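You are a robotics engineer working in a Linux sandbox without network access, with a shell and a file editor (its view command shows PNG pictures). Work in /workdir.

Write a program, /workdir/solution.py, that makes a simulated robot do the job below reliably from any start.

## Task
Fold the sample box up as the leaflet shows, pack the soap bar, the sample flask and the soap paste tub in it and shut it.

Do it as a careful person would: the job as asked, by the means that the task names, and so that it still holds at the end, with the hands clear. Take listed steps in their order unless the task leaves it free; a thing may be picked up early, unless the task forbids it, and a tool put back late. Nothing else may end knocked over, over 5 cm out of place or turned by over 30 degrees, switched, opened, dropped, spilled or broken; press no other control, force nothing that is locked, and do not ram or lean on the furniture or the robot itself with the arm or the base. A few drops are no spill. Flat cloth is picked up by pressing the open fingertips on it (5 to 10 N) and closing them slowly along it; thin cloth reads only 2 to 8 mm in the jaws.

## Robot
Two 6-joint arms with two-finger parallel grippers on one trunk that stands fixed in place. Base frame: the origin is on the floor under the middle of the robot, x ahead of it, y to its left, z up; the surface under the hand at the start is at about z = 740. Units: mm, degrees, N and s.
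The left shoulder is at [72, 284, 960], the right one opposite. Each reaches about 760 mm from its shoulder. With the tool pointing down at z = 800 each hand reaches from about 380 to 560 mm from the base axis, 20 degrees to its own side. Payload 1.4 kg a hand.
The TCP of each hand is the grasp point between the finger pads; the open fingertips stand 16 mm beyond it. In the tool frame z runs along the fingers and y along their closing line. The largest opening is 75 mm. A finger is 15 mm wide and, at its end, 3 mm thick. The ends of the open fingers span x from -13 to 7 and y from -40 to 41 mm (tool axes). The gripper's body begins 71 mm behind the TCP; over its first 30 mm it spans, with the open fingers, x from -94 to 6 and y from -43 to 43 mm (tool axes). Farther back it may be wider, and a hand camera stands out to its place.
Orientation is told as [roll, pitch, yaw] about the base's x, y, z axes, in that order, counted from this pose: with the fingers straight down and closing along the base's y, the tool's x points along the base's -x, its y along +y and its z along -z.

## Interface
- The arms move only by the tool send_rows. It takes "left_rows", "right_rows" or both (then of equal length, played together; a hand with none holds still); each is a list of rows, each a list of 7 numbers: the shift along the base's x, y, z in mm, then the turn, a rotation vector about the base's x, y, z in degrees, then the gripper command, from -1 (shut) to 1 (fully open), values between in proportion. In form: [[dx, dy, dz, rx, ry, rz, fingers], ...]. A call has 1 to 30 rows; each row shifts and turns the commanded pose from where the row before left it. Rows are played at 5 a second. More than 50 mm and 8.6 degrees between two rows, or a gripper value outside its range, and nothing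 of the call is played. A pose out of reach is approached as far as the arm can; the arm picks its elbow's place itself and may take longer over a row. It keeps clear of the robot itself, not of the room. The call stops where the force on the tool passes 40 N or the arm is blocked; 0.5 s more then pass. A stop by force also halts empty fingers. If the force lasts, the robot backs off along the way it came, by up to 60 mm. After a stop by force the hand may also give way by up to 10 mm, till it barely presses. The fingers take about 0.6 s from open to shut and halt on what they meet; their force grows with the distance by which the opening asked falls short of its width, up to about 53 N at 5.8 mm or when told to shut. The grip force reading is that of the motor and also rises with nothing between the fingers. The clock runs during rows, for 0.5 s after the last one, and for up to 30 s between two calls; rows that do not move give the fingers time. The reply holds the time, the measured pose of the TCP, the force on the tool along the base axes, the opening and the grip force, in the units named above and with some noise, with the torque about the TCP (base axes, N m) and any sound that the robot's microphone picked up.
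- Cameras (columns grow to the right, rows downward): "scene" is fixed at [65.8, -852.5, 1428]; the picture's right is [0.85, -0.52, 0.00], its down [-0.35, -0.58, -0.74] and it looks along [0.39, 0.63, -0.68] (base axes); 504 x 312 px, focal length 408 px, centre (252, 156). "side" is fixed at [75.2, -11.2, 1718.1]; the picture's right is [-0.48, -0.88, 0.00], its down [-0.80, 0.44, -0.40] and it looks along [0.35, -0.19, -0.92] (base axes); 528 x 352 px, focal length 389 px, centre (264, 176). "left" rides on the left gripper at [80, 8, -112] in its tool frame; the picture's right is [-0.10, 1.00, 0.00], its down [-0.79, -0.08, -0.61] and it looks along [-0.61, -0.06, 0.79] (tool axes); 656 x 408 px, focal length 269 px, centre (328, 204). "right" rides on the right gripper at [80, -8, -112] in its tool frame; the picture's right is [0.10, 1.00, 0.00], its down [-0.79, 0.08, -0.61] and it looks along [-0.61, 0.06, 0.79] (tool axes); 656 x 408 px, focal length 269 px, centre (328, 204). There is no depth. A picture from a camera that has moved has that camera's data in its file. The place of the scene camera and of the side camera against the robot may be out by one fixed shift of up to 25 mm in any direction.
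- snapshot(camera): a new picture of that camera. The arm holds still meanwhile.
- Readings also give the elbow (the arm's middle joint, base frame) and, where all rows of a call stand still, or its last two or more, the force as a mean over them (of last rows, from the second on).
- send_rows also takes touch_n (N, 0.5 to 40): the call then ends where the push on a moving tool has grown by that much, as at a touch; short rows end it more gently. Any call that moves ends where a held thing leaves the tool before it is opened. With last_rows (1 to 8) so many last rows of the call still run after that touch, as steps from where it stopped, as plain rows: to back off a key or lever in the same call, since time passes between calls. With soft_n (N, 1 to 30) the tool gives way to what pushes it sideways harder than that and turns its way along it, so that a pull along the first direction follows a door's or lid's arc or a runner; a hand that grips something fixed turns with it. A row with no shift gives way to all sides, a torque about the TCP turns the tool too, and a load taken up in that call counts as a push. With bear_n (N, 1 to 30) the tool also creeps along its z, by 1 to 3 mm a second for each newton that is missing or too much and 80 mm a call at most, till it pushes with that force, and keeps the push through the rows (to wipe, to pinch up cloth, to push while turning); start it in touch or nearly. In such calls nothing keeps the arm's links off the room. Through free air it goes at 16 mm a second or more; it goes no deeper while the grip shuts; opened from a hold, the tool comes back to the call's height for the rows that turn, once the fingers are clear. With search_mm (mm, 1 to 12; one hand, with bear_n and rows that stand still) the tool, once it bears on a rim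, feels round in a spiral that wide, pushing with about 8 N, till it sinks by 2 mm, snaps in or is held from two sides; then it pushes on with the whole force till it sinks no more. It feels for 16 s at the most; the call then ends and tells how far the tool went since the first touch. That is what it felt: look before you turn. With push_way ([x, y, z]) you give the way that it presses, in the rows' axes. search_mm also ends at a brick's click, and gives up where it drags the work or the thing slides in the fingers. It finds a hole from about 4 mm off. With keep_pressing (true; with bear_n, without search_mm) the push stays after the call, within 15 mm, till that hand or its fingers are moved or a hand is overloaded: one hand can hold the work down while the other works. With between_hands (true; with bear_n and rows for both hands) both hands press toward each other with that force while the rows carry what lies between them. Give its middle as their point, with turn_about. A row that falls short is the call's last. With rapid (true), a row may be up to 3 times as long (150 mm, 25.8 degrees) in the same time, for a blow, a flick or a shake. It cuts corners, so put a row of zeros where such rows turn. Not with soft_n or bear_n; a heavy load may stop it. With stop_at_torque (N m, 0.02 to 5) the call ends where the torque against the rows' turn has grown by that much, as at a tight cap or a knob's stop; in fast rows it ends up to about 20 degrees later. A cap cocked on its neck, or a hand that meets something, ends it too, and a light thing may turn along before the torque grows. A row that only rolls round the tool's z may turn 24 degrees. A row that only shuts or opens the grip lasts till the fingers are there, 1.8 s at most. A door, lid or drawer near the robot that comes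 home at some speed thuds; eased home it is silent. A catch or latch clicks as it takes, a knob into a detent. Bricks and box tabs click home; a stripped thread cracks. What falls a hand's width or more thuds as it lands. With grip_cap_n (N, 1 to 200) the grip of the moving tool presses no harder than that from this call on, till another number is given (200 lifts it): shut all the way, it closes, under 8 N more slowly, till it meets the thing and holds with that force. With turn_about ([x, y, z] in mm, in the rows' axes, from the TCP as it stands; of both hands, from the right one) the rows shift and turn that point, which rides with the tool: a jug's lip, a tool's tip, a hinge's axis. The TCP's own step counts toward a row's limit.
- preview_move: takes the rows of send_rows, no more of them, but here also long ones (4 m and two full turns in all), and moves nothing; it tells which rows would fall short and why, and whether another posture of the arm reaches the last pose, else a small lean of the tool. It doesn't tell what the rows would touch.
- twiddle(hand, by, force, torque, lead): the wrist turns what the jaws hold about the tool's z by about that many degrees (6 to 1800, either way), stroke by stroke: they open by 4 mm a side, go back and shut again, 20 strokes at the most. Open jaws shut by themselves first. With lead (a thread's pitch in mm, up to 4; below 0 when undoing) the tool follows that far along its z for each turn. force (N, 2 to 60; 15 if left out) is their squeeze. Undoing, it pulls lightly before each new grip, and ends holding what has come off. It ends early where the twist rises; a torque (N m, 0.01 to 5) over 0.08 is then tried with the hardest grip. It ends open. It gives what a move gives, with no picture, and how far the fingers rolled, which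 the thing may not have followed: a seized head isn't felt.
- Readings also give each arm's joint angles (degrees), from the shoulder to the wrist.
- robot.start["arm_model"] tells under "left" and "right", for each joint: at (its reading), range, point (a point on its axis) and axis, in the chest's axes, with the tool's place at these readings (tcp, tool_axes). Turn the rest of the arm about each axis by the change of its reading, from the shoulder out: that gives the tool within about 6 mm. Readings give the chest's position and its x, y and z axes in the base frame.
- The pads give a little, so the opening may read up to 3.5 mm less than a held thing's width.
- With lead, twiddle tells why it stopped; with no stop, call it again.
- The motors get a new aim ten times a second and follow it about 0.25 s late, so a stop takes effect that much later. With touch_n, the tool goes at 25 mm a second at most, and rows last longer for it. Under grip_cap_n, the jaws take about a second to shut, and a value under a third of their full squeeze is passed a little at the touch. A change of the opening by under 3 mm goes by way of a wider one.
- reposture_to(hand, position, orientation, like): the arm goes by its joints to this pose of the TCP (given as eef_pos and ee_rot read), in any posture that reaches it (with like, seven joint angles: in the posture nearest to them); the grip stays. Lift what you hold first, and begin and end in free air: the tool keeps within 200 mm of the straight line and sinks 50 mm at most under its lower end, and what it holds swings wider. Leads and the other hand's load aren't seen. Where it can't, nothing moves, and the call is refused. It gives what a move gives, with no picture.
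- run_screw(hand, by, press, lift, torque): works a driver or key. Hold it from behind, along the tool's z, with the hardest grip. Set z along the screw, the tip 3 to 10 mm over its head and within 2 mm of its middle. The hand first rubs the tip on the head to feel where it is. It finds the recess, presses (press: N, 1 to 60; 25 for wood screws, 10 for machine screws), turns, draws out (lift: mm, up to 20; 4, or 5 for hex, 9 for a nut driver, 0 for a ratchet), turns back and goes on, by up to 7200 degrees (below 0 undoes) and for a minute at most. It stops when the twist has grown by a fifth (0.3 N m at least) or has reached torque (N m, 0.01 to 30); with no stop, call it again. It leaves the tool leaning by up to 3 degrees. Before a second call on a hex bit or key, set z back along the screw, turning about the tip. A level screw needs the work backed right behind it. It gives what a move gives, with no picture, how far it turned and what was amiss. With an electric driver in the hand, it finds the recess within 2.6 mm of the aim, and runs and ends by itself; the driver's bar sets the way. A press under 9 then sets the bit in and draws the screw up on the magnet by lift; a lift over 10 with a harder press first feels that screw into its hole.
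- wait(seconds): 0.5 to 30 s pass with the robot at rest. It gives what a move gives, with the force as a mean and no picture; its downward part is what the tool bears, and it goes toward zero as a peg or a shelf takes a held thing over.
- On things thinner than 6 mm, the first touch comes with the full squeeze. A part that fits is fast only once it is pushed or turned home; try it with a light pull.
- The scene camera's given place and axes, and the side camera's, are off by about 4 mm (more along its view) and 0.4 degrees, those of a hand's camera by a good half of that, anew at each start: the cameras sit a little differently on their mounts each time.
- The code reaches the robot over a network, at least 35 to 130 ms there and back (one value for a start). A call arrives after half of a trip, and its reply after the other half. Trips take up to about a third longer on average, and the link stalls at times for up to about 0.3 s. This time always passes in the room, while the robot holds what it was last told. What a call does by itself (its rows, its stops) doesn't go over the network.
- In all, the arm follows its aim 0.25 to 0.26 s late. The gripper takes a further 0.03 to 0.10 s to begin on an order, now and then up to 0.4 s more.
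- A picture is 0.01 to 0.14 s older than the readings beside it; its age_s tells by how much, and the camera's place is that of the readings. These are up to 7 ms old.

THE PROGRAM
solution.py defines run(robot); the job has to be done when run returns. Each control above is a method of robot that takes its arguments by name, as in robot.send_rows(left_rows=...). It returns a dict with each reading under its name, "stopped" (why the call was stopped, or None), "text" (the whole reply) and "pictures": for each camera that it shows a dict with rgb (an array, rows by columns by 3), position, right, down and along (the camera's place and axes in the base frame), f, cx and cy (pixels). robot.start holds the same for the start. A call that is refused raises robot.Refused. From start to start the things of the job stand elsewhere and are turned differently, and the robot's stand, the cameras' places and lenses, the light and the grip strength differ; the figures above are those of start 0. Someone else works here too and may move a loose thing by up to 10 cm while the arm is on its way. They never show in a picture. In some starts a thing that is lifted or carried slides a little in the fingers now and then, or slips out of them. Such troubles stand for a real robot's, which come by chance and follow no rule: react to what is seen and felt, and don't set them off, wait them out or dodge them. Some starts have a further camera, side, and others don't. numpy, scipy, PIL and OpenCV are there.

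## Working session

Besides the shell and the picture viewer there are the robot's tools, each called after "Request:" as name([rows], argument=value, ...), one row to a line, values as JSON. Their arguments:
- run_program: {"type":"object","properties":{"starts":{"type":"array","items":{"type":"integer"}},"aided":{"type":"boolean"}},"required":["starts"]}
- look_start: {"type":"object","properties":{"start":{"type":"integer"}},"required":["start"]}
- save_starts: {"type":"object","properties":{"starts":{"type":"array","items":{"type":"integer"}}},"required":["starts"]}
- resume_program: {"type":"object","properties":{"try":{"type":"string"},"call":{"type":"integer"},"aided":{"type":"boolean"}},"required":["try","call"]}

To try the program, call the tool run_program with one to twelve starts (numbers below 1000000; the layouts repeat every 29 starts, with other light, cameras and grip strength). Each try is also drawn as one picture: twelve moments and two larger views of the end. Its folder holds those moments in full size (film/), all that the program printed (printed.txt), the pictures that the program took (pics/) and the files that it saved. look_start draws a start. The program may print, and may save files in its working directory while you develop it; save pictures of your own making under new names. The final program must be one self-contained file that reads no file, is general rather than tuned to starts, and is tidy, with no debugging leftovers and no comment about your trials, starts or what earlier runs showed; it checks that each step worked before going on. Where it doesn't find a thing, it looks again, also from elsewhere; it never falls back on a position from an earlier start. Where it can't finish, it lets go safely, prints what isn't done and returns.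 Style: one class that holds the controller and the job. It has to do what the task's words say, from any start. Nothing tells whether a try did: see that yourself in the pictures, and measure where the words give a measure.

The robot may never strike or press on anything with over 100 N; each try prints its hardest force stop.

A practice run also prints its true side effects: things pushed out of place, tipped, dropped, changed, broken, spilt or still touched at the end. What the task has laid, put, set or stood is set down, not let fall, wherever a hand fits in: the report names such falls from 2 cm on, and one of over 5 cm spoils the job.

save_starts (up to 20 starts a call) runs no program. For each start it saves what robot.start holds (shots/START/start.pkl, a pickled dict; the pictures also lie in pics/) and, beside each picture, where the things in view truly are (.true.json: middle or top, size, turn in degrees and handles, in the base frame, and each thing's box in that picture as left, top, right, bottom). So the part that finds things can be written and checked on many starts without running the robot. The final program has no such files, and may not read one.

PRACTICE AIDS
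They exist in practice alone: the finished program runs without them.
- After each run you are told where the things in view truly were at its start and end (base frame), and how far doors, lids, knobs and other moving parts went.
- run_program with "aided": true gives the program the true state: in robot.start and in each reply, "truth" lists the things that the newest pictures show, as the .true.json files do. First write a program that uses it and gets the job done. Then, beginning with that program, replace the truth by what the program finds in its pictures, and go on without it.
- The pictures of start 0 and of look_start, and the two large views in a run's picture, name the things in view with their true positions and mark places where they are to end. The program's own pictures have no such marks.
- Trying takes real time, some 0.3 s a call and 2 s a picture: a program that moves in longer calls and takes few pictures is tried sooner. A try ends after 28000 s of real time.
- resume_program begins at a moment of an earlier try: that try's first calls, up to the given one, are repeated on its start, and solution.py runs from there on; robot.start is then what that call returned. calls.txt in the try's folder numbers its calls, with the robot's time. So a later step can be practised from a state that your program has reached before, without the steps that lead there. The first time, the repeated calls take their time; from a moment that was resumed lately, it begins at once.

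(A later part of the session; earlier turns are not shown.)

```bash
cd /workdir; cat src/10_motion.py src/20_calib.py src/25_track.py
```

```text
    def __init__(self, robot):
        self.robot = robot
        self.reading = robot.start
        self.box = None
        self.sightings = []
        self.angles = dict.fromkeys(PANELS, 0.0)
        self.room = []
        self.items = {}
        self.overbent = {}
        self.clicks = 0
        self.locked = False
        self.whites = {}
        self.arms = {}
        for hand in HANDS:
            side = SIGN[hand]
            right = unit((-0.0975 * side, 0.9952, 0))
            down = unit(np.cross((-0.6091, -0.0597 * side, 0.7908), right))
            q = self.read_joints(hand)
            self.arms[hand] = SimpleNamespace(
                sent=self.read_pose(hand), aim=q, width=self.reading[hand + "_width"], way=np.zeros(6),
                trim=np.zeros(6), push=np.zeros(4), last=q, play=np.zeros(6), error=np.zeros(22), stand=np.eye(4), load=np.zeros((0, 3)),
                mount=frame(np.c_[right, down, np.cross(right, down)], (79.6, 7.8 * side, -112.1 - TIP)))

    # ---- the arms

    def read_pose(self, hand):
        rotation = Rotation.from_euler("xyz", self.reading[hand + "_ee_rot"], degrees=True).as_matrix()
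        return frame(rotation, self.reading[hand + "_eef_pos"]) @ DOWN

    def read_joints(self, hand):
        return joints_for(hand, self.read_pose(hand) @ shift(0, 0, TIP))

    @staticmethod
    def error_terms(hand, q, play):
        """How an arm's zero errors, give under weight and play enter its true joint angles."""
        load = weight_torque(hand, q) - (0, 9, 5, 0, 0, 0)
        return np.c_[np.eye(6), np.diag(load)[:, 1:5], -np.diag(play)]

    def true_joints(self, hand):
        arm, q = self.arms[hand], self.read_joints(hand)
        return q + self.error_terms(hand, q, arm.play) @ arm.error[:16]

    def tip(self, hand):
        """Where the fingertips truly are."""
        return self.pose_at(hand, self.true_joints(hand))

    def aim(self, hand):
        """Where the fingertips were last sent."""
        return self.pose_at(hand, self.arms[hand].aim)

    def pose_at(self, hand, q):
        return self.arms[hand].stand @ forward(hand, q)

    def joints(self, hand, pose):
        return joints_for(hand, inverse(self.arms[hand].stand) @ pose)

    def row(self, hand, q, width, push):
        """The row that brings the true joints to q, leading each joint by its friction."""
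        arm = self.arms[hand]
        arm.way = np.clip(arm.way + (q - arm.aim) / 0.2, -1, 1)
        arm.trim = arm.trim * np.exp(-np.abs(q - arm.aim) / 3)
        arm.aim, arm.width, arm.push = q, width, push
        weight = weight_torque(hand, q)
        lead = lead_for(hand, q, push[:3], push[3])[0] + (FRICTION + LOAD_FRICTION * weight) * arm.way - SAG * weight + arm.trim
        motor = q - self.error_terms(hand, q - arm.error[:6], arm.way) @ arm.error[:16] + lead
        motor = np.clip(motor, JOINT_RANGE[:, 0] + (1, 1, 18, 1, 1, 1), JOINT_RANGE[:, 1] - 1)
        pose = forward(hand, motor) @ shift(0, 0, -TIP)
        step = gap(arm.sent, pose)
        step /= max(1, np.linalg.norm(step[:3]) / 49.5, np.linalg.norm(step[3:]) / 8.5)
        arm.sent = nudge(arm.sent, step)
        return [*map(float, step), float(np.clip(width / 37.5 - 1, -1, 1))]

    def play(self, tracks, **options):
        """Plays lists of (joints, opening), one entry a row, for one hand or both together."""
        count = max(map(len, tracks.values()))
        for first in range(0, count, 30):
            rows = {hand + "_rows": [self.row(hand, *track[min(i, len(track) - 1)])
                                     for i in range(first, min(first + 30, count))]
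                    for hand, track in tracks.items()}
            self.note(self.robot.send_rows(**rows, **options))
            if self.reading["stopped"] or "hand out of reach" in self.reading["text"]:
                self.recover(tracks)
                return False
        return True

    def recover(self, halted):
        """Gives both arms a known command again after a stop; a hand that held still presses on as before."""
        for hand, arm in self.arms.items():
            arm.sent = self.read_pose(hand)
            try:
                self.note(self.robot.reposture_to(hand=hand, position=list(self.reading[hand + "_eef_pos"]),
                                                  orientation=list(self.reading[hand + "_ee_rot"])))
            except self.robot.Refused:
                pass
        for hand, arm in self.arms.items():
            push, arm.push = arm.push, np.zeros(4)
            arm.aim, arm.way = self.true_joints(hand), np.zeros(6)
            if hand not in halted and push[:3].any():
                self.move(hand, push=push[:3])

    def note(self, reading):
        self.reading = reading
        self.clicks += sum(line.count("click") for line in reading["text"].splitlines() if "heard" in line)
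        for hand, arm in self.arms.items():
            q = self.read_joints(hand)
            moved = np.abs(q - arm.last) > 0.15
            arm.play = np.clip(arm.play + moved * (q - arm.last) / 0.2, -1, 1)
            arm.last = np.where(moved, q, arm.last)

    def track(self, hand, poses, width=None, speed=60, push=(0, 0, 0), at=0):
        """Rows along straight lines through fingertip poses, at a speed in mm a second.

        The push (N, at a place along the closing line) builds up evenly on the way.
        """
        arm = self.arms[hand]
        width, push = arm.width if width is None else width, np.r_[push, at]
        poses = [self.aim(hand), *poses]
        steps = [gap(a, b) for a, b in zip(poses, poses[1:])]
        times = np.cumsum([0] + [max(np.linalg.norm(s[:3]) * 5 / speed, np.linalg.norm(s[3:]) / min(6, speed / 8), 1e-3)
                                 for s in steps])
        count = np.ceil(max(times[-1], np.linalg.norm((push - arm.push)[:3]) / 4))
        rows = []
        for part in np.arange(1, count + 1) / count:
            i = min(np.searchsorted(times, part * times[-1]) - 1, len(steps) - 1)
            pose = nudge(poses[i], steps[i] * (part * times[-1] - times[i]) / (times[i + 1] - times[i]))
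            rows.append((self.joints(hand, pose), width, arm.push + part * (push - arm.push)))
        return rows

    def move(self, hand, *poses, width=None, speed=60, push=(0, 0, 0), at=0, **options):
        return self.play({hand: self.track(hand, poses or [self.aim(hand)], width, speed, push, at)}, **options)

    def swing(self, hand, stops, width):
        """Takes an arm through sets of joint angles by turning all joints evenly."""
        arm, rows = self.arms[hand], []
        for start, end in zip([arm.aim, *stops], stops):
            fine = forward(hand, np.linspace(start, end, 6))
            steps = np.array([gap(a, b) for a, b in zip(fine, fine[1:])])
            count = 5 * max(np.linalg.norm(steps[:, :3], axis=1).max() / 32, np.linalg.norm(steps[:, 3:], axis=1).max() / 7.5)
            rows += [*np.linspace(start, end, int(count) + 2)[1:], end]
        return self.play({hand: [(q, width, np.zeros(4)) for q in rows]})

    def grip(self, hand, width, **options):
        self.play({hand: [(self.arms[hand].aim, width, self.arms[hand].push)]}, **options)

    def settle(self, hand, within=1.0, tries=3):
        """Trims the command, in free air, till the fingertips rest on their aim."""
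        arm = self.arms[hand]
        for _ in range(tries):
            if np.linalg.norm(gap(self.tip(hand), self.aim(hand))[:3]) < within:
                break
            miss = arm.aim - self.true_joints(hand)
            back = miss * np.sign(arm.way) < -0.1
            arm.trim = np.where(back, -0.15 * np.sign(miss), np.clip(arm.trim + 0.8 * miss, -3, 3))
            arm.way = np.where(np.abs(miss) > 0.1, np.sign(miss), arm.way)
            self.play({hand: [(arm.aim, arm.width, arm.push)] * 2})

    # ---- the cameras

    def look(self, camera):
        """A new picture, with the camera's pose as well as it is known."""
        view = dict(self.robot.snapshot(camera=camera)["pictures"][camera])
        if camera in HANDS:
            view["pose"] = self.tip(camera) @ self.arms[camera].mount
        else:
            view["pose"] = frame(np.c_[view["right"], view["down"], view["along"]], view["position"])
        image = view["rgb"].astype(np.float32)
        if camera not in self.whites and self.box is not None:
            x, y = grid(range(-80, 81, 10), range(-120, 121, 10))
            colours = sample(image, project(view, view["pose"], carry(self.box, np.c_[x, y, 0 * x])), 0)
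            self.whites[camera] = np.median(colours[colours[:, 0] >= np.percentile(colours[:, 0], 70)], 0)
        white = self.whites.get(camera, np.median(image[image.min(2) >= np.percentile(image.min(2), 80)], 0))
        view["image"] = image * (170 / np.maximum(white, 60))
        return view

    def find_mount(self, hand, views):
        """Finds how a camera sits on its hand from the silhouettes of the open fingers."""
        shade = np.log(np.max([view["rgb"].max(2) for view in views], 0).astype(np.float32) + 5)
        ends = [(a * (1, side, 1), b * (1, side, 1), side) for side in (1, -1) for a, b in zip(FINGER, FINGER[1:])]
        points = np.array([a + (b - a) * t - TIP * EZ for a, b, _ in ends for t in np.linspace(0.2, 0.8, 6)])
        ways = np.repeat([unit(b - a) * side for a, b, side in ends], 6, 0)
        mount = self.arms[hand].mount

        def pixels(step, where=points):
            return project(views[0], nudge(mount, step), where)

        normals = unit(pixels(np.zeros(6), points + ways) - pixels(np.zeros(6)))[:, ::-1] * (-1, 1)
        trials = np.c_[np.mgrid[-8:9, -7:8, -8:9].reshape(3, -1).T, np.zeros((17 * 15 * 17, 3))]
        spots = project(views[0], mount, points - trials[:, None, :3])
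        contrast = sample(shade, spots + 2 * normals, 0) - sample(shade, spots - 2 * normals, 0)
        step = trials[np.clip(contrast, -0.4, 0.4).sum(1).argmax()]
        across = np.arange(-3, 3.1, 0.5)
        for _ in range(3):
            values = np.exp(sample(shade, pixels(step)[:, None] + across[:, None] * normals[:, None], 0))
            rise = np.clip(np.diff(values), 1e-3, None) ** 2
            found = pixels(step) + normals * (rise @ (across[1:] - 0.25) / rise.sum(1))[:, None]
            trust = np.clip((values[:, -1] / values[:, 0] - 1.2) * 2, 0, 1)
            step = least_squares(lambda s: np.r_[trust * ((pixels(s) - found) * normals).sum(1), s / (3, 3, 3, .1, .1, .1)],
                                 step, loss="soft_l1", f_scale=0.5).x
        self.arms[hand].mount = nudge(mount, step)

    @staticmethod
    def card_edges(view):
        """Pixels where pale card borders on the green mat, with normals toward the mat."""
        image = cv2.GaussianBlur(view["image"], (0, 0), 0.7)
        red = image[..., 0]
        slope = np.dstack([cv2.Sobel(red, -1, 1, 0), cv2.Sobel(red, -1, 0, 1)]) / 8
        steep = np.linalg.norm(slope, axis=2)
        rows, columns = np.nonzero(steep > 4)
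        pixels, normals = np.c_[columns, rows][:32000].astype(float), -unit(slope[rows, columns])[:32000]
        before, here, after = sample(steep, pixels + np.array([-1, 0, 1])[:, None, None] * normals)
        inner, outer = sample(image, pixels + np.array([-3.5, 4.5])[:, None, None] * normals)
        keep = ((here >= before) & (here > after) & (inner[:, 0] > 1.35 * outer[:, 0]) & (inner.max(1) < 1.3 * inner.min(1))
                & (outer[:, 1] * inner[:, 0] > 1.17 * outer[:, 0] * inner[:, 1])
                & (outer[:, 1] * inner[:, 2] > 1.05 * outer[:, 2] * inner[:, 1]))
        peak = 0.5 * (before - after)[keep] / (before - 2 * here + after)[keep]
        return pixels[keep] + peak[:, None] * normals[keep], normals[keep]

    def fit_blank(self, view, guess, reach):
        """A camera's pose against the flat blank, searched within a reach (mm) of the guess.

        Gives the pose, its information matrix and the length of the outline that was seen.
        """
        pixels, normals = self.card_edges(view)
        if len(pixels) < 60:
            return guess, np.zeros((6, 6)), 0
        pixels, normals = pixels[::len(pixels) // 900 + 1], normals[::len(pixels) // 900 + 1]
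        points, outward = outline_points(1.5)
        tree = cKDTree(np.c_[points[:, :2], 25 * outward[:, :2]])

        def laid(camera):
            spots = unproject(view, camera, pixels, CARD)[:, :2]
            along = unproject(view, camera, pixels + normals[:, ::-1] * (1, -1), CARD)[:, :2] - spots
            return spots, unit(along)[:, ::-1] * (1, -1)

        def refine(camera, gates):
            for gate in gates:
                spots, ways = laid(camera)
                nearest = tree.query(np.c_[spots, 25 * ways])[1]
                close = ((np.linalg.norm(spots - points[nearest, :2], axis=1) < gate)
                         & ((ways * outward[nearest, :2]).sum(1) > 0.9))
                if close.sum() < 30:
                    return camera, np.zeros((6, 6)), 0
                edge, out = points[nearest[close]], outward[nearest[close]]
                edge[:, 2] -= 0.8 * CARD * (((camera[:3, 3] - edge) * out).sum(1) > 0)
                across = unit(project(view, camera, edge + np.cross(EZ, out)) - project(view, camera, edge))[:, ::-1] * (1, -1)

                def misfit(step):
                    moved = nudge(camera, step)
                    return np.r_[((project(view, moved, edge) - pixels[close]) * across).sum(1),
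                                 gap(guess, moved) * gate / (60, 60, 60, 15, 15, 15)]

                result = least_squares(misfit, np.zeros(6), loss="cauchy", f_scale=gate / 3, max_nfev=8)
                camera = nudge(camera, result.x)
            seen = 6 * len(np.unique(nearest[close][np.abs(result.fun[:-6]) < 1] // 4))
            return camera, result.jac[:-6].T @ result.jac[:-6] * 300 / close.sum(), seen

        spots, ways = (part[::4] for part in laid(guess))
        centre = np.r_[np.median(spots, 0), 0]
        offsets = np.mgrid[-reach:reach + 1:6, -reach:reach + 1:6].reshape(2, -1).T
        starts = []
        for yaw in np.arange(-(reach // 18), reach // 18 + 1) * 3:
            spin = shift(*centre) @ turn(EZ, yaw) @ shift(*-centre)
            trial = spots @ spin[:2, :2].T + spin[:2, 3] + offsets[:, None]
            facing = np.broadcast_to(25 * ways @ spin[:2, :2].T, trial.shape)
            cost = np.minimum(tree.query(np.dstack([trial, facing]), distance_upper_bound=16)[0], 16).mean(1)
            starts.append((cost.min(), shift(*offsets[cost.argmin()], 0) @ spin @ guess))
        starts = [guess] + [pose for _, pose in sorted(starts, key=lambda start: start[0])[:3]]
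        return max((refine(pose, (22, 14, 9, 5, 3, 2)) for pose in starts), key=lambda fit: fit[2])

    def sight_blank(self, hand, view, reach):
        """Adds a hand camera's sight of the flat blank to the calibration."""
        arm, q = self.arms[hand], self.read_joints(hand)
        camera, information, seen = self.fit_blank(view, inverse(self.box) @ self.tip(hand) @ arm.mount, reach)
        if seen < 250:
            return False
        spread = np.linalg.inv(information + 1e-6 * np.eye(6)) + np.diag([0.7, 0.7, 0.7, 0.15, 0.15, 0.15]) ** 2
        self.sightings.append(SimpleNamespace(
            hand=hand, q=q, terms=self.error_terms(hand, q, arm.play), camera=camera, place=self.place,
            read=forward(hand, q)[:3, 3],
            weight=np.linalg.cholesky(np.linalg.inv(spread)).T))
        self.calibrate()
        return True

    def calibrate(self):
        """Fits both arms' errors (joints, then stand) and the blank's places to all sightings."""
        usual = np.r_[np.zeros(6), 0.1, 0.1, 0.5, 0.5, 0.2, 0.13, 0.04, 0.04, 0.12, 0.08, np.zeros(6)]
        scatter = np.r_[0.6, 1.5, 1.5, 3, 2, 2, 0.1, 0.15, 0.3, 0.3, np.full(6, 0.05), 15, 15, 10, 0.5, 0.7, 0.5]
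        middle = np.array([350.0, 0, 800])

        def stand(error):
            return nudge(shift(*middle), error[16:]) @ shift(*-middle)

        def misfit(x):
            errors, places = dict(zip(HANDS, x[:44].reshape(2, 22))), x[44:].reshape(-1, 3)
            parts = [(errors[hand] - usual) / scatter for hand in HANDS]
            for s in self.sightings:
                tip = stand(errors[s.hand]) @ forward(s.hand, s.q + s.terms @ errors[s.hand][:16])
                camera = inverse(on_table(*places[s.place])) @ tip @ self.arms[s.hand].mount
                parts += [s.weight @ gap(s.camera, camera), (tip[:3, 3] - s.read) / 15]
            return np.concatenate([*parts, (x[44:] - np.ravel(self.places)) / 100])

        start = np.concatenate([self.arms[hand].error for hand in HANDS] + list(self.places))
        self.fit = least_squares(misfit, start, loss="soft_l1", f_scale=2, max_nfev=10, x_scale="jac")
        x = self.fit.x
        for hand, error in zip(HANDS, x[:44].reshape(2, 22)):
            arm, before = self.arms[hand], self.true_joints(hand)
            arm.error, arm.stand = error, stand(error)
            arm.aim = arm.aim + self.true_joints(hand) - before
        self.places = list(x[44:].reshape(-1, 3))
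        self.box = on_table(*self.places[self.place])

    def survey(self):
        """Finds the table and the blank, and calibrates both arms and the fixed camera on the blank."""
        self.room = furniture(on_table(*find_table([self.look("scene")])), 35)
        for hand in HANDS:
            self.travel(hand, REST, 75)
        scene = self.look("scene")
        self.table = on_table(*find_table([scene]))
        self.room = furniture(self.table, 35)
        rough = find_blank([scene], self.table)
        self.places, self.place, self.box = [rough], 0, on_table(*rough)
        views = []
        for hand in HANDS:
            ways = self.ways_for(hand, view_stroke((0, -10, 0), (220, 280)), self.box)
            ways, used = [way for way in ways if way.cost < ways[0].cost + 1.6], []
            way = max(ways, key=lambda way: way.grip[2, 3] - 40 * way.cost)
            for _ in range(6):
                self.travel(hand, way.q[0])
                view = self.look(hand)
                if not used:
                    self.find_mount(hand, [view, self.robot.start["pictures"][hand]])
                if self.sight_blank(hand, view, 18 if any(s.hand == hand for s in self.sightings) else 54):
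                    views.append(view)
                used.append(way.q[0])
                way = max(ways, key=lambda way: np.linalg.norm((way.q - used) * (1, 1, 1, 1, 1.5, 0.7), axis=1).min())
            self.travel(hand, REST)
        for view, sighting in zip(views, self.sightings):
            view["pose"] = self.box @ sighting.camera
        self.scene_shift = shift(*(self.places[0] - rough)[:2], 0)
        scene["pose"] = self.scene_shift @ scene["pose"]
        self.table = on_table(*find_table(views + [scene]))
        self.room = furniture(self.table, 10)

    def view_from_above(self, target, distances):
        """Takes whichever hand sees it best over a point of the box, and gives that hand."""
        ways = [way for hand in HANDS for way in self.ways_for(hand, view_stroke(target, distances), self.box)]
        way = min(ways, key=lambda way: way.cost)
        self.travel(way.hand, way.q[0], 75)
        return way.hand

    def observe(self):
        """Finds where the box is and how its panels stand."""
        self.track_box(self.look("scene"))
        hand = self.view_from_above((0, 60, 20), (260, 320))
        self.track_box(self.look(hand))
        self.travel(hand, REST)

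    def track_box(self, view):
        return True

    def find_sample(self, name):
        hand = self.view_from_above(self.lying(name)[:3, 3], (220, 300))
        self.track_sample(name, self.look(hand))
        self.travel(hand, REST)

    def track_sample(self, name, view):
        return True
```

```bash
cd /workdir; cat src/30_plan.py src/40_fold.py
```

```text
    # ---- planning

    def crease(self, name):
        """A crease's frame in the box, as the panels now stand."""
        return folded(self.angles)[PANELS[name][0]] @ flat_crease(name)

    def loose_blocks(self, box, but=(), over=12):
        """The raised panels and the samples, as blocks."""
        poses, blocks = folded(self.angles), []
        for name, (_, _, _, half, width) in PANELS.items():
            pose = poses[name] @ flat_crease(name)
            if name not in but and max(pose[2, 3], carry(pose, width * EY)[2]) > over:
                blocks.append((box @ pose, (-half, 0, -CARD / 2), (half, width, CARD / 2)))
        for name, pose in self.items.items():
            if name not in but:
                blocks.append(sample_block(name, box @ inverse(self.box) @ pose if self.is_inside(name) else pose))
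        return blocks

    def room_left(self, balls, blocks):
        """Room between an arm and the robot's body, the furniture and some more blocks."""
        return np.minimum(clearance(balls, BODY + self.room + blocks), (balls[0][..., 2] - balls[1]).min(-1) - TABLE)

    def ways_for(self, hand, stroke, box):
        """The ways in which a hand can do a stroke, the best first."""
        poses = box @ stroke.bases[:, None, None] @ stroke.keys @ stroke.grips[:, None]
        q = self.joints(hand, poses)
        free = leeway(q).min(-1) * (np.abs(np.diff(q, axis=-2)).max((-1, -2), initial=0) < 110)
        base, grip = np.nonzero(free > 2)
        if not len(base):
            return []
        q, poses = q[base, grip], poses[base, grip]
        pushing = np.any(stroke.pushes, 1)
        lead, share = lead_for(hand, q[:, pushing], carry(box @ stroke.bases[base] * (1, 1, 1, 0), stroke.pushes[pushing]))
        every = np.concatenate([q, q[:, pushing] + lead], 1)
        free = np.minimum(free[base, grip], leeway(every).min(-1) + 3)
        centres, radii = arm_balls(hand, every, np.r_[stroke.widths, stroke.widths[pushing]])
        inside = (inverse(self.table) @ poses)[..., 0, 3] - MAT[:, 0].min() - stroke.widths / 2 - 6
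        blocks = self.loose_blocks(box, stroke.touches)
        room = np.min([self.room_left((centres[:, :len(pushing)], radii), blocks).min(-1),
                       clearance((centres, radii), BODY).min(-1) + 4,
                       clearance(tip_balls(poses, stroke.widths), self.room + self.loose_blocks(box, (*PANELS, *stroke.touches))).min(-1) * 2 + 8,
                       inside.min(-1, where=stroke.pushes[:, 2] < -9, initial=99)], 0)
        cost = (stroke.base_costs[base] + stroke.grip_costs[grip] + 4 * (1 - share).sum(-1)
                + tightness(free - 2, 13) + tightness(room - 1, 19))
        shared = np.r_[stroke.shared, stroke.shared[pushing]]
        large = centres[:, shared][:, :, radii > 7].reshape(len(q), -1, 3).astype(np.float32)
        sizes = np.tile(radii[radii > 7], shared.sum()).astype(np.float32)
        return [SimpleNamespace(hand=hand, base=stroke.bases[base[i]], grip=stroke.grips[grip[i]], cost=cost[i], q=q[i],
                                balls=(large[i], sizes))
                for i in np.argsort(cost) if cost[i] < 99]

    def plan(self, stroke, box, second=None, under=99):
        """The best way to do a stroke; with a second stroke, the other hand's way to do that is its hold."""
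        best = None
        for hand in HANDS:
            ways = [way for way in self.ways_for(hand, stroke, box) if way.cost < under]
            if ways and not second:
                best, under = ways[0], ways[0].cost
            holds = self.ways_for(OTHER[hand], second, box) if ways and second else []
            for way in ways[:4] + ways[4:40:4]:
                for first in range(0, len(holds), 30):
                    some = holds[first:first + 30]
                    if way.cost + some[0].cost >= under:
                        break
                    apart = ball_distance((np.array([hold.balls[0] for hold in some]), some[0].balls[1]), way.balls)
                    costs = way.cost + np.array([hold.cost for hold in some]) + tightness(apart - 22, 40)
                    if costs.min() < under:
                        under = costs.min()
                        best = SimpleNamespace(**{**vars(way), "cost": under, "hold": some[costs.argmin()]})
        return best

    def card_points(self):
        """Points along the edges of all panels as they now stand, in the box."""
        poses = folded(self.angles)
        x, y = grid((-1, -0.5, 0, 0.5, 1), (0.4, 1))
        return np.concatenate([carry(poses[name] @ flat_crease(name), np.c_[x * half, y * width, 0 * x])
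                               for name, (_, _, _, half, width) in PANELS.items()])

    def box_routes(self):
        """Routes along which the box can be slid, the shortest first; a sample in the way makes a route longer."""
        x, y, yaw = grid(range(-375, -170, 20), range(-330, 250, 30), range(-180, 180, 10))
        boxes = self.table @ shift(x, y, 0) @ turn(EZ, yaw)
        blocks = [BODY[1], (np.eye(4), (-60, -460, TABLE + 57), (180, 460, 1100))] + self.room
        support = carry(inverse(self.table) @ boxes, [(0, 0, 0), (0, 70, 0)])[..., 0] - MAT[:, 0].min() > (70, 34)
        boxes = np.array([self.box, *boxes[(clearance((carry(boxes, self.card_points()), 0), blocks) > 4) & support.all(-1)]])
        samples = self.loose_blocks(self.box, (*PANELS, *filter(self.is_inside, self.items)))
        tolls = sum((clearance((carry(boxes, self.card_points()), 0), [block]) < 8 for block in samples), np.full(len(boxes), 0.5))
        tree = cKDTree(np.c_[carry(boxes, 70 * EY), 180 * boxes[:, :2, 0]])
        lengths, before = dijkstra(tree.sparse_distance_matrix(tree, 62).multiply(tolls).tocsr(), indices=0, return_predecessors=True)
        routes = {0: []}
        for i in np.argsort(lengths, kind="stable")[1:np.isfinite(lengths).sum()]:
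            routes[i] = routes[before[i]] + [boxes[i]]
            yield routes[i]

    def travel(self, hand, goal, width=None):
        """Takes an arm to joint angles on a way round all that is known to be there."""
        arm, other = self.arms[hand], self.arms[OTHER[hand]]
        width = arm.width if width is None else width
        blocks = self.loose_blocks(self.box) if self.box is not None else []
        others = arm_balls(OTHER[hand], other.aim, other.width)

        def room(q):
            tip, opening = forward(hand, q), max(width, arm.width, self.reading[hand + "_width"])
            (centres, radii), (ends, sizes) = arm_balls(hand, q, opening), tip_balls(tip, opening)
            balls = np.concatenate([centres, ends, carry(tip, arm.load)], -2), np.r_[radii, sizes + 4, np.full(len(arm.load), 22)]
            return np.minimum(self.room_left(balls, blocks), ball_distance(balls, others) - 10)

        def length(starts, ends):
            q = np.linspace(*np.broadcast_arrays(starts, ends), 16)
            spare = np.min([room(end) - 3 + np.abs(q - end).max(-1) / 3 for end in (arm.aim, goal)], 0)
            lack = np.maximum(np.minimum(spare, 22) - room(q), 0).max(0)
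            return np.linalg.norm((q[-1] - q[0]) * (1, 1, 1, 0.6, 0.6, 0.4), axis=-1) + 100 * lack

        stops = [goal]
        if length(arm.aim, goal) > np.linalg.norm(goal - arm.aim) + 1:
            part, up, back = grid((0, 0.3, 0.7, 1), (40, 100, 170, 240), (0, 0.5))
            between = arm.aim + np.outer(part, goal - arm.aim)
            nodes = joints_for(hand, shift(0, 0, up) @ forward(hand, between + np.outer(back, (0, 1, 1, 1, 1, 0)) * (REST - between)))
            nodes = np.clip(nodes, JOINT_RANGE[:, 0] + (5, 5, 35, 5, 5, 5), JOINT_RANGE[:, 1] - 5)
            first, last = length(arm.aim, nodes), length(nodes, goal)
            a, b = np.array(grid(np.argsort(first)[:12], np.argsort(last)[:12]), int)
            best = np.argmin(first[a] + length(nodes[a], nodes[b]) + last[b])
            stops = [nodes[a[best]], nodes[b[best]], goal]
        return self.swing(hand, stops, width)

    # ---- folding

    def place_of(self, way, key):
        return self.box @ way.base @ key @ way.grip

    def go(self, way, *keys, push=FREE, at=0, **options):
        """Moves along keys of a stroke; the push acts so far along the last key's y."""
        return self.move(way.hand, *(self.place_of(way, key) for key in keys), at=at * np.sign(way.grip[1, 1]),
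                         push=(self.box @ way.base)[:3, :3] @ push, **options)

    def follow(self, way, keys, **options):
        """Plays keys of a stroke, one a row."""
        rows = [(self.joints(way.hand, self.place_of(way, key)), width, np.r_[(self.box @ way.base)[:3, :3] @ push, 0])
                for key, width, push in keys]
        return self.play({way.hand: rows}, **options)

    def reached(self, way):
        """The key of a stroke at which the hand truly is."""
        return inverse(self.box @ way.base) @ self.tip(way.hand) @ inverse(way.grip)

    def come_to(self, way, key, width):
        if not self.travel(way.hand, self.joints(way.hand, self.place_of(way, key)), width):
            raise InterruptedError("the arm was stopped on its way")

    def approach(self, way, key, width):
        """Comes to a stroke's first key and takes a last look at the box from there."""
        self.come_to(way, key, width)
        before = self.box
        if not self.track_box(self.look(way.hand)) or np.linalg.norm(gap(before @ way.base, self.box @ way.base)) > 15:
            raise InterruptedError("the box is not where it was")

    def press(self, way, key, force, at=0):
        """Sets the fingertips down gently at a key and presses there."""
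        self.go(way, shift(0, 0, 6) @ key, speed=30)
        self.settle(way.hand, 3.5, 2)
        self.go(way, key, push=-3 * EZ, speed=5)
        self.go(way, key, push=-force * EZ, at=at)

    def hold_down(self, hold):
        self.approach(hold, shift(0, 0, 25), 0)
        self.press(hold, np.eye(4), HOLD)

    def let_up(self, hold):
        self.go(hold)
        self.go(hold, shift(0, 0, 25), speed=40)
        self.travel(hold.hand, REST)

    def along(self, name):
        """Bases along the part of a crease where its panel has the full width, with their costs."""
        places = np.linspace(-1, 1, 5) * (24 if "wing" in name or name in FRONT else 50)
        return shift(0, 15 * ("wing" in name), 0) @ self.crease(name) @ shift(places, -5.4 * (name in SPANS), 0), (places / 100) ** 2

    def lift_stroke(self, name, tilt, least=0):
        length = SPANS.get(name, PANELS[name][4])
        keys = [(lift_pose(-3, length, 25), length + 14, FREE), (lift_pose(-3, length), length + 14, -PRESS * EZ),
                (lift_pose(45, length - 4), length + 4, -PRESS * EZ)]
        keys += [(turn(EX, part) @ pinch_pose(length, least), least, -4 * EZ) for part in (0, tilt)]
        return make_stroke(*self.along(name), jaw_grips(range(-30, 31, 10)), keys, FRONT[:3] if name in FRONT else (name,))

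    def lift(self, name, way):
        """Grips a flat panel between its edge and its crease and tilts it up."""
        length = SPANS.get(name, PANELS[name][4])
        self.approach(way, lift_pose(-3, length, 25), length + 14)
        self.press(way, lift_pose(-3, length, 1), 10, at=-12)
        self.grip(way.hand, length + 2, grip_cap_n=200)
        self.go(way, lift_pose(-2, length, 1), push=-PRESS * EZ, at=-12)
        self.grip(way.hand, length - 13, grip_cap_n=19)
        width = self.reading[way.hand + "_width"]
        if width > length - 10:
            self.go(way, *(lift_pose(part, width, -1) for part in np.linspace(0, 45, 4)), push=-PRESS * EZ, at=-width / 2, speed=30,
                    grip_cap_n=12 if name in SPANS else 19)
            self.note(self.robot.wait(seconds=20))
            width = self.reading[way.hand + "_width"]
        self.grip(way.hand, width + 7, grip_cap_n=200)
        self.go(way, *(lift_pose(part, width + 7, 1) for part in (30, 15, 0)), push=-6 * EZ, at=-width / 2, speed=30)
        if width < length - (13 if name in SPANS else 10):
            raise InterruptedError("the card slipped out of the fingers")
        self.angles.update({"wall top": 9, "inner wall": 12} if name in SPANS else {name: 23})

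    def straddle(self, name, way):
        """Lowers the jaws over a panel that stands ajar."""
        width = ajar_width(self.angles[name])
        key = pinch_pose(PANELS[name][4], width)
        self.approach(way, shift(0, 0, 35) @ key, width + 22)
        self.go(way, key, speed=30)

    def pinch_up(self, name, way, angle):
        """Shuts the jaws on a panel that stands ajar, which sets it upright, and bends it on to an angle."""
        length = PANELS[name][4]
        widths = np.linspace(min(length - 8, ajar_width(self.angles[name]) + 6), 0, 15)
        keys = [(pinch_pose(length, width), 0, -5 * EZ) for width in widths]
        self.grip(way.hand, 0, grip_cap_n=18)
        self.follow(way, keys, grip_cap_n=35)
        self.check_card(way.hand)
        tilted = turn(EX, np.linspace(0, angle - 90, 5)) @ keys[-1][0]
        self.go(way, *tilted, push=-6 * EZ, speed=30)
        self.note(self.robot.wait(seconds=15))
        self.angles[name] = rest_angle(angle)
        self.go(way, *tilted[::-1], push=-4 * EZ, speed=40)
        self.grip(way.hand, 30, grip_cap_n=200)
        self.go(way, shift(0, 0, 35) @ tilted[0])

    def check_card(self, hand):
        if not 1 < self.reading[hand + "_width"] < 9:
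            raise InterruptedError("the card is not between the fingers")

    def flatten(self, name, way, angle):
        """Presses a standing panel over to an angle with the back of the leaning fingers."""
        def key(part):
            edge = carry(turn(EX, part), (0, PANELS[name][4], -CARD / 2))
            tip = edge - carry(turn(EX, max(part, 142)), 11 * EY)
            return shift(*tip) @ turn(EX, 42) @ shift(0, 3, 0), 0, -np.interp(part, (80, 95), (3, 8)) * EZ

        self.approach(way, shift(0, 6, 25) @ key(80)[0], 0)
        self.go(way, key(80)[0], speed=25)
        self.follow(way, [key(part) for part in range(80, 126, 2)])
        for part in range(126, 176, 2):
            self.follow(way, [key(part)])
            tip = self.reached(way)[:3, 3]
            if np.degrees(np.arctan2(tip[2] + 1.5, tip[1])) > angle:
                break
        self.note(self.robot.wait(seconds=10))
        self.angles[name] = rest_angle(angle)
        self.go(way, *(key(back)[0] for back in (part, 140, 120)), shift(0, 6, 25) @ key(100)[0], speed=40)

    @staticmethod
    def ear_pose(name, angle, height=0):
        """Jaws astride an ear at an angle, from the foot of its crease."""
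        return turn(EZ, np.prod(np.sign(PANELS[name][1])) * angle) @ shift(37, 0, 31 + height)

    def ear_stroke(self, name, start, end):
        across, along = np.sign(PANELS[name][1])
        leans = np.array([3])
        bases = shift(91.5 * across, 78.2 * along, CARD / 2) @ turn(EY, across * leans) @ turn(EZ, 90 * along)
        keys = [(self.ear_pose(name, start, 40), 36, FREE)] + [(self.ear_pose(name, a), 30, FREE) for a in np.linspace(start, end, 5)]
        return make_stroke(bases, (leans / 18) ** 2, jaw_grips(), keys, (name, PANELS[name][0]))

    def twist_ear(self, name, way, start, end):
        """Pinches an ear and turns it about its crease."""
        self.approach(way, self.ear_pose(name, start, 40), 36)
        self.go(way, self.ear_pose(name, start), speed=40)
        self.settle(way.hand, 2.5)
        self.grip(way.hand, 0, grip_cap_n=25)
        self.go(way, push=-5 * EZ)
        for chunk in np.array_split(np.linspace(start, end, 24), 3):
            self.go(way, *(self.ear_pose(name, a) for a in chunk), speed=35, push=-5 * EZ)
        self.note(self.robot.wait(seconds=10))
        self.check_card(way.hand)
        self.angles[name] = rest_angle(end)
        back = max(start, 0.6 * end)
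        self.go(way, *(self.ear_pose(name, a) for a in np.linspace(end, back, 6)), speed=40, push=-5 * EZ)
        self.go(way)
        self.grip(way.hand, 30, grip_cap_n=200)
        self.go(way, self.ear_pose(name, back, 40))

    def pinch_grips(self, name, places, depth=20):
        """Jaws astride a raised panel."""
        grips, costs = jaw_grips()
        edge = self.crease(name) @ turn(EX, self.angles[name] - 90) @ shift(places, 0, PANELS[name][4] - depth)
        return (edge[:, None] @ grips).reshape(-1, 4, 4), np.tile(costs, len(places))

    def carry_way(self, box, route):
        """The best way to slide the box along a route by one of its sides."""
        keys, ways = [(shift(0, 0, 30), 30, FREE)] + [(inverse(box) @ pose, 30, FREE) for pose in (box, *route)], []
        for name in SIDES:
            grips, costs = self.pinch_grips(name, (-45, 0, 45))
            clear = clearance(hand_balls(box @ grips, 30), self.room + self.loose_blocks(box, (name,))) > 6
            if self.angles[name] > 40 and clear.any():
                moving = *PANELS, *filter(self.is_inside, self.items)
                ways.append(self.plan(make_stroke([np.eye(4)], [0], (grips[clear], costs[clear]), keys, moving), box))
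        return min(filter(None, ways), key=lambda way: way.cost, default=None)

    def slide_box(self, route):
        """Slides the box along a route, in several goes where one grip cannot take it all the way."""
        while route:
            legs = (route[:count] for count in range(len(route), 0, -1))
            way, leg = next(((way, leg) for leg in legs if (way := self.carry_way(self.box, leg))), (None, None))
            if not way:
                return
            keys, route = inverse(self.box) @ np.array(leg), route[len(leg):]
            self.approach(way, shift(0, 0, 30), 30)
            self.go(way, np.eye(4), speed=40)
            self.grip(way.hand, 0, grip_cap_n=30)
            self.check_card(way.hand)
            if not self.go(way, *shift(0, 0, 1.5) @ keys, speed=50):
                self.put_box(self.box @ self.reached(way))
                raise InterruptedError("the box did not come along")
            self.settle(way.hand, 3)
            self.grip(way.hand, 30, grip_cap_n=200)
            self.go(way, shift(0, 0, 35) @ keys[-1])
            self.put_box(self.box @ keys[-1])
            self.withdraw()
            self.observe()

    def put_box(self, pose):
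        """Notes a new pose of the box, and so of the samples in it."""
        box = on_table(*pose[:2, 3], np.degrees(np.arctan2(pose[1, 0], pose[0, 0])))
        self.items.update({name: box @ inverse(self.box) @ self.items[name] for name in self.items if self.is_inside(name)})
        self.box = box
```

```bash
cd /workdir; cat src/45_front.py src/47_pack.py src/48_lid.py
```

```text
    @staticmethod
    def raise_key(angle, short=0):
        """A key with a fingertip under the inner wall, pushing the front wall up to an angle."""
        edge = carry(turn(EX, angle) @ shift(0, 49.1, 0) @ turn(EX, np.interp(angle, (0, 10), (30, 40))), (0, 52.6, -4.5))
        tip = edge - carry(turn(EX, max(72, angle + 40)), 16 * EY) + short * EY
        tip[2] = max(tip[2], 3)
        push = carry(turn(EX, max(55, angle + 15)), np.interp(angle, (-1, 12, 40), (0, 4.5, 3.4)) * EZ)
        width = np.interp(angle, (25, 75), (0, 58))
        return shift(*tip) @ turn(EX, -np.interp(angle, (5, 40), (27, 35))) @ shift(0, width / 2, 0), width, push

    @staticmethod
    def roll_key(angle):
        """A key with the inner fingertip rolling the inner wall over while the other comes to back the front wall."""
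        tilt, width, inward, down = (np.interp(angle, (40, 55, 75, 100, 130), values) for values in (
            (35, 35, 35, 30, 18), (58, 58, 56, 48, 36), (3.5, 3.5, 3, 3, 2), (1, 5, 7, 9, 11)))
        tip = carry(shift(0, 0, 49.1) @ turn(EX, angle), (0, 2.5, 36)) + 1.5 * EY
        return shift(*tip) @ turn(EX, -tilt) @ shift(0, width / 2, 0), width, (0, -inward, -down)

    def roll_stroke(self):
        keys = [self.raise_key(-1, 18), self.raise_key(15), self.raise_key(60), self.roll_key(50), self.roll_key(95),
                (shift(0, -3.4, 15), 26, -15 * EZ)]
        return make_stroke(*self.along("front wall"), jaw_grips(range(-20, 21, 10)), keys, FRONT)

    def roll_front(self, way):
        """Pushes the front wall up, rolls the inner wall over the ears and pinches both together."""
        start = self.raise_key(-1, 18)[0]
        self.approach(way, shift(0, 10, 35) @ start, 0)
        self.go(way, start, speed=40)
        self.settle(way.hand, 2)
        self.go(way, self.raise_key(-1)[0], speed=25)
        for chunk in np.array_split(np.arange(0, 90, 2), 3):
            self.follow(way, [self.raise_key(angle) for angle in chunk])
        for chunk in np.array_split(np.arange(40, 131, 3), 6):
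            self.follow(way, [self.roll_key(angle) for angle in chunk])
        keys = [(shift(0, y, 20) @ turn(EX, tilt), 0, -10 * EZ) for y, tilt in np.linspace((-11, -15), (-3.4, 0), 5)]
        self.follow(way, keys, grip_cap_n=30)
        self.grip(way.hand, 0)
        self.grip(way.hand, 0, grip_cap_n=200)
        self.angles.update(dict.fromkeys(FRONT[:3], 90))

    def lock_front(self, way):
        """Rocks the rolled wall till its tabs click into the floor, and presses it home."""
        self.go(way, self.reached(way))
        for _ in range(3):
            self.grip(way.hand, 15)
            self.go(way, shift(0, -3, 30), speed=20)
            self.grip(way.hand, 0)
            for tilt in (0, 8, 16, 24):
                self.go(way, shift(0, -3, 38) @ turn(EX, tilt) @ shift(0, 0, -8), push=-8 * EZ)
            self.go(way, shift(0, -3, 30))
            if self.clicks > 1:
                break
        self.grip(way.hand, 30)
        self.go(way, shift(0, -3, 75))
        self.grip(way.hand, 0)
        self.press(way, shift(0, -4.5, 50), 18)
        self.go(way)
        self.go(way, shift(0, -3, 80))
        self.locked = self.clicks > 1

    # ---- packing

    def sample_ways(self, name, grips, first, second):
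        """Ways to hold a sample at one of the second places with a grip that also serves at one of the first."""
        keys = [(shift(0, 0, height), SAMPLES[name][0][1] + 12, FREE) for height in (35, 0)]
        ways = []
        for hand in HANDS:
            firsts = self.ways_for(hand, make_stroke(*first, grips, keys, (name,)), self.box)[:24]
            if firsts:
                shared = np.array([way.grip for way in firsts]), np.array([way.cost for way in firsts])
                ways += self.ways_for(hand, make_stroke(*second, shared, keys, (name,)), self.box)
        return sorted(ways, key=lambda way: way.cost)

    def lying(self, name):
        """Where a sample's underside is, in the box."""
        return inverse(self.box) @ self.items[name] @ shift(0, 0, -SAMPLES[name][0][2] / 2)

    def is_inside(self, name):
        return name in self.items and np.all(np.abs(self.lying(name)[:2, 3]) < (88, 80))

    def is_packed(self, name):
        """Whether a sample lies in the box, clear of where the wings and the flap come down."""
        if not self.is_inside(name):
            return False
        (length, width, _), pose = SAMPLES[name][0], self.lying(name)
        reach = np.abs(pose[:2, :2]) @ (length / 2, width / 2) if length > width else width / 2
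        return np.all(np.abs(pose[:2, 3] - (0, 7)) + reach < (79, 71))

    def free_places(self, name, route=()):
        """Places on the mat where a sample can be put down clear of all else, and of the box on a route."""
        x, y, yaw = grid(range(-385, 0, 45), range(-480, 441, 45), range(0, 360, 45))
        places = self.table @ shift(x, y, 0) @ turn(EZ, yaw)
        blocks = BODY + self.room + [block for box in (self.box, *route) for block in self.loose_blocks(box, (name,), -9)]
        blocks.append((self.box, (-90, -80, 0), (90, 80, 50)))
        places = places[(clearance((carry(places, [(-25, 0, 0), (25, 0, 0)]), 28), blocks) > 18) & (places[:, 0, 3] > 220)]
        return inverse(self.box) @ places, np.linalg.norm((places - self.items[name])[:, :3, 3], axis=1) / 400

    def slots(self, name):
        """A sample's places in the box; those that another sample takes up cost most."""
        (length, width, height), across, along = SAMPLES[name]
        x, yaw = grid(across, range(0, 360, 180 if length > width else 30))
        places = shift(x, along, CARD) @ turn(EZ, yaw)
        ends = carry(self.box @ places, [(end * (length - width) / 2, 0, height / 2) for end in (-1, 0, 1)])
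        return places, np.clip(-clearance((ends, width / 2), self.room + self.loose_blocks(self.box, (*PANELS, name))), 0, None)

    def plan_transfer(self, name, route):
        """The way to put a sample out of a route's way, or else into the box, if need be by way of a better place on the mat."""
        size, here, slots = SAMPLES[name][0], ([self.lying(name)], [0]), self.slots(name)
        if route:
            return next(iter(self.sample_ways(name, sample_grips(size, True), here, self.free_places(name, route))), None)
        ways = self.sample_ways(name, sample_grips(size, False), here, slots)
        if not ways or ways[0].cost > 3.5:
            stops = self.sample_ways(name, sample_grips(size, False), slots, self.free_places(name))
            stops = list({way.base.tobytes(): way for way in stops[::-1] if not ways or way.cost < ways[0].cost - 1}.values())
            if stops:
                stops = [way.base for way in stops], [way.cost for way in stops]
                ways = self.sample_ways(name, sample_grips(size, True), here, stops) or ways
        return ways[0] if ways else None

    def transfer(self, name, put):
        """Takes a sample to where a way puts it."""
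        hand, (length, width, height) = put.hand, SAMPLES[name][0]
        pick = SimpleNamespace(hand=hand, base=self.lying(name), grip=put.grip)

        def held():
            return self.reading[hand + "_width"] > 15

        self.come_to(pick, shift(0, 0, 35), width + 20)
        before = pick.base
        if not self.track_sample(name, self.look(hand)) or np.linalg.norm(gap(before, self.lying(name))) > 15:
            raise InterruptedError("it is not where it was")
        pick.base = self.lying(name)
        self.go(pick, shift(0, 0, 25))
        self.settle(hand, 2)
        self.go(pick, np.eye(4), speed=30)
        self.settle(hand, 3, 1)
        self.grip(hand, 0, grip_cap_n=40)
        del self.items[name]
        self.arms[hand].load = carry(inverse(put.grip), [(end * (length - width) / 2, 0, height) for end in (-1, 1)])
        if held() and self.go(pick, shift(0, 0, 20)):
            self.travel(hand, self.joints(hand, self.place_of(put, shift(0, 0, 65 if put.base[2, 3] > 1 else 20))))
        if held():
            self.settle(hand, 2)
            self.go(put, shift(0, 0, 10), speed=40)
        if held():
            self.settle(hand, 2)
            self.go(put, np.eye(4), push=-4 * EZ, speed=12)
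        self.arms[hand].load = np.zeros((0, 3))
        self.items[name] = self.tip(hand) @ inverse(put.grip) @ shift(0, 0, height / 2)
        self.go(put)
        self.grip(hand, self.reading[hand + "_width"] + 11, grip_cap_n=200)
        self.move(hand, shift(0, 0, 55) @ self.aim(hand))

    def open_key(self, angle):
        return self.crease("back wall") @ turn(EX, angle - self.angles["back wall"]) @ inverse(self.crease("back wall"))

    def open_stroke(self, angle):
        keys = [(shift(0, 0, 30), 30, FREE)] + [(self.open_key(part), 30, FREE) for part in np.linspace(0, angle, 3)]
        keys.append((self.open_key(angle / 2) @ shift(0, 0, 40), 30, FREE))
        grips = [np.concatenate(part) for part in zip(*(self.pinch_grips(name, (-15, 15)) for name in WINGS))]
        return make_stroke([np.eye(4)], [0], grips, keys, LID)

    def raise_lid(self, way, angle):
        self.approach(way, shift(0, 0, 30), 30)
        self.go(way, np.eye(4), speed=40)
        self.grip(way.hand, 0, grip_cap_n=30)
        self.check_card(way.hand)
        self.go(way, *(self.open_key(part) for part in np.linspace(0, angle, 7)), push=1.5 * EZ)
        self.note(self.robot.wait(seconds=10))
        self.go(way, *(self.open_key(part) for part in np.linspace(angle, angle / 2, 4)))
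        self.grip(way.hand, 30, grip_cap_n=200)
        self.go(way, self.open_key(angle / 2) @ shift(0, 0, 40))
        self.angles["back wall"] = 26

    @staticmethod
    def lid_key(angle):
        """A key with the shut fingers behind the lid, which stands at an angle to the table."""
        wall = min(angle, 90)
        lid = turn(EX, wall) @ shift(0, 49, 0) @ turn(EX, angle - wall)
        tip = carry(lid, (0, 153, -3.5)) - carry(turn(EX, max(70, angle)), np.interp(angle, (90, 140, 157), (40, 60, 75)) * EY)
        push = carry(turn(EX, np.interp(angle, (20, 60, 100, 160), (70, 70, 100, 170))), np.interp(angle, (60, 135), (1.5, 2.2)) * EZ)
        return shift(*tip) @ turn(EX, -35), 0, push

    @staticmethod
    def tuck_key(lid, flap, force=0):
        """A key with one fingertip on the flap and the other on the lid."""
        edge = shift(0, 0, 49) @ turn(EX, lid) @ shift(0, 152.9, 0)
        front = carry(edge @ turn(EX, flap), (0, 27, -CARD / 2))
        along, below = carry(inverse(edge), front)[1:] + (0, CARD / 2)
        tilt = lid - 180 + np.degrees(np.arcsin(below / FORK))
        return shift(*front) @ turn(EX, tilt) @ shift(0, FORK / 2, 0), FORK, (0, force, -1.5)

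    def shut_stroke(self):
        lean, yaw = grid(range(-30, 31, 15), range(0, 181, 30))
        grips = turn(EY, lean) @ turn(EZ, yaw) @ DOWN, (lean / 30) ** 2
        keys = [(shift(0, 30, 10) @ self.lid_key(22)[0], 0, FREE)] + [self.lid_key(angle) for angle in (22, 55, 90, 130, 157)]
        keys += [(shift(0, 30, 80) @ turn(EX, -25), 0, FREE), (shift(0, 8, 2) @ turn(EX, -25), 0, -HOLD * EZ)]
        return make_stroke([self.crease("back wall")], [0], grips, keys, LID + ("left back ear", "right back ear"))

    def tuck_stroke(self):
        keys = [(shift(0, 0, 45) @ ON_SOAP, 0, FREE), (ON_SOAP, 0, -14 * EZ), (shift(0, -10, 25) @ self.tuck_key(157, 60)[0], FORK, FREE),
                self.tuck_key(157, 60), self.tuck_key(168, 104, 6), (shift(0, -146 + FORK / 2, 52), FORK, -8 * EZ),
                (shift(0, -146 + FORK / 2, 85), FORK, FREE)]
        return make_stroke([self.crease("back wall")], [0], jaw_grips(), keys, LID + FRONT + tuple(SAMPLES), 2)

    def shut_lid(self, way, flap):
        fork = way.hold
        self.approach(fork, shift(0, 0, 45) @ ON_SOAP, 0)
        self.press(fork, ON_SOAP, 14)
        self.come_to(way, shift(0, 30, 10) @ self.lid_key(22)[0], 0)
        self.go(way, self.lid_key(22)[0])
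        self.follow(way, [self.lid_key(angle) for angle in np.arange(22, 127, 2)])
        self.go(fork)
        self.go(fork, shift(0, -30, 45) @ ON_SOAP)
        self.angles.update({"back wall": 90, "lid": 36})
        self.travel(fork.hand, REST)
        self.follow(way, [self.lid_key(angle) for angle in np.arange(127, 158)])
        self.settle(way.hand, 2.5)
        first = self.tuck_key(157, self.angles["lid flap"])[0]
        self.angles["lid"] = 67
        self.come_to(fork, shift(0, -10, 25) @ first, FORK)
        self.go(fork, shift(0, 0, 12) @ first)
        self.settle(fork.hand, 2)
        self.go(fork, first, push=-1.5 * EZ, speed=20)
        stand = shift(0, 2.5, -CARD / 2) @ turn(EX, -25)
        stand = shift(0, -tip_corner(stand @ way.grip, -EY)[1] + 2.5, -tip_corner(stand @ way.grip, -EZ)[2] - CARD / 2) @ stand
        self.go(way, shift(0, 15, 15) @ self.lid_key(157)[0], shift(0, 15, 80) @ stand, shift(0, 6, 20) @ stand)
        self.press(way, stand, HOLD)
        back = np.clip(tip_corner(self.reached(way) @ way.grip, -EY)[1] - CARD / 2, 0, 6)
        fork.base = fork.base @ shift(0, back, 0)
        force = 4
        self.follow(fork, [self.tuck_key(*part) for part in np.linspace((157, self.angles["lid flap"], 0), (160, flap, force), 15)])
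        for _ in range(5):
            miss = self.tuck_key(160, flap)[0][1, 3] - self.reached(fork)[1, 3]
            if miss < 1.5:
                break
            force += min(0.2 * miss + 0.2, 1.2)
            self.follow(fork, [self.tuck_key(160, flap, force)])
        self.follow(fork, [self.tuck_key(lid, flap, force) for lid in np.arange(160, 168.6, 0.5)])
        self.go(fork, shift(0, -158 + FORK / 2, 57), push=-2 * EZ, speed=15)
        for force in range(2, 14):
            self.go(fork, shift(0, -152 + FORK / 2, 52), push=-force * EZ, speed=15)
            if carry(self.reached(fork), FORK / 2 * EY)[2] < 49.5:
                break
        self.note(self.robot.wait(seconds=20))
        self.angles.update({"back wall": 88, "lid": 92, "lid flap": 88})
        self.go(fork)
        self.go(fork, shift(0, -152 + FORK / 2, 85), speed=30)
        self.go(way)
        self.go(way, shift(0, 25, 70) @ stand)
```

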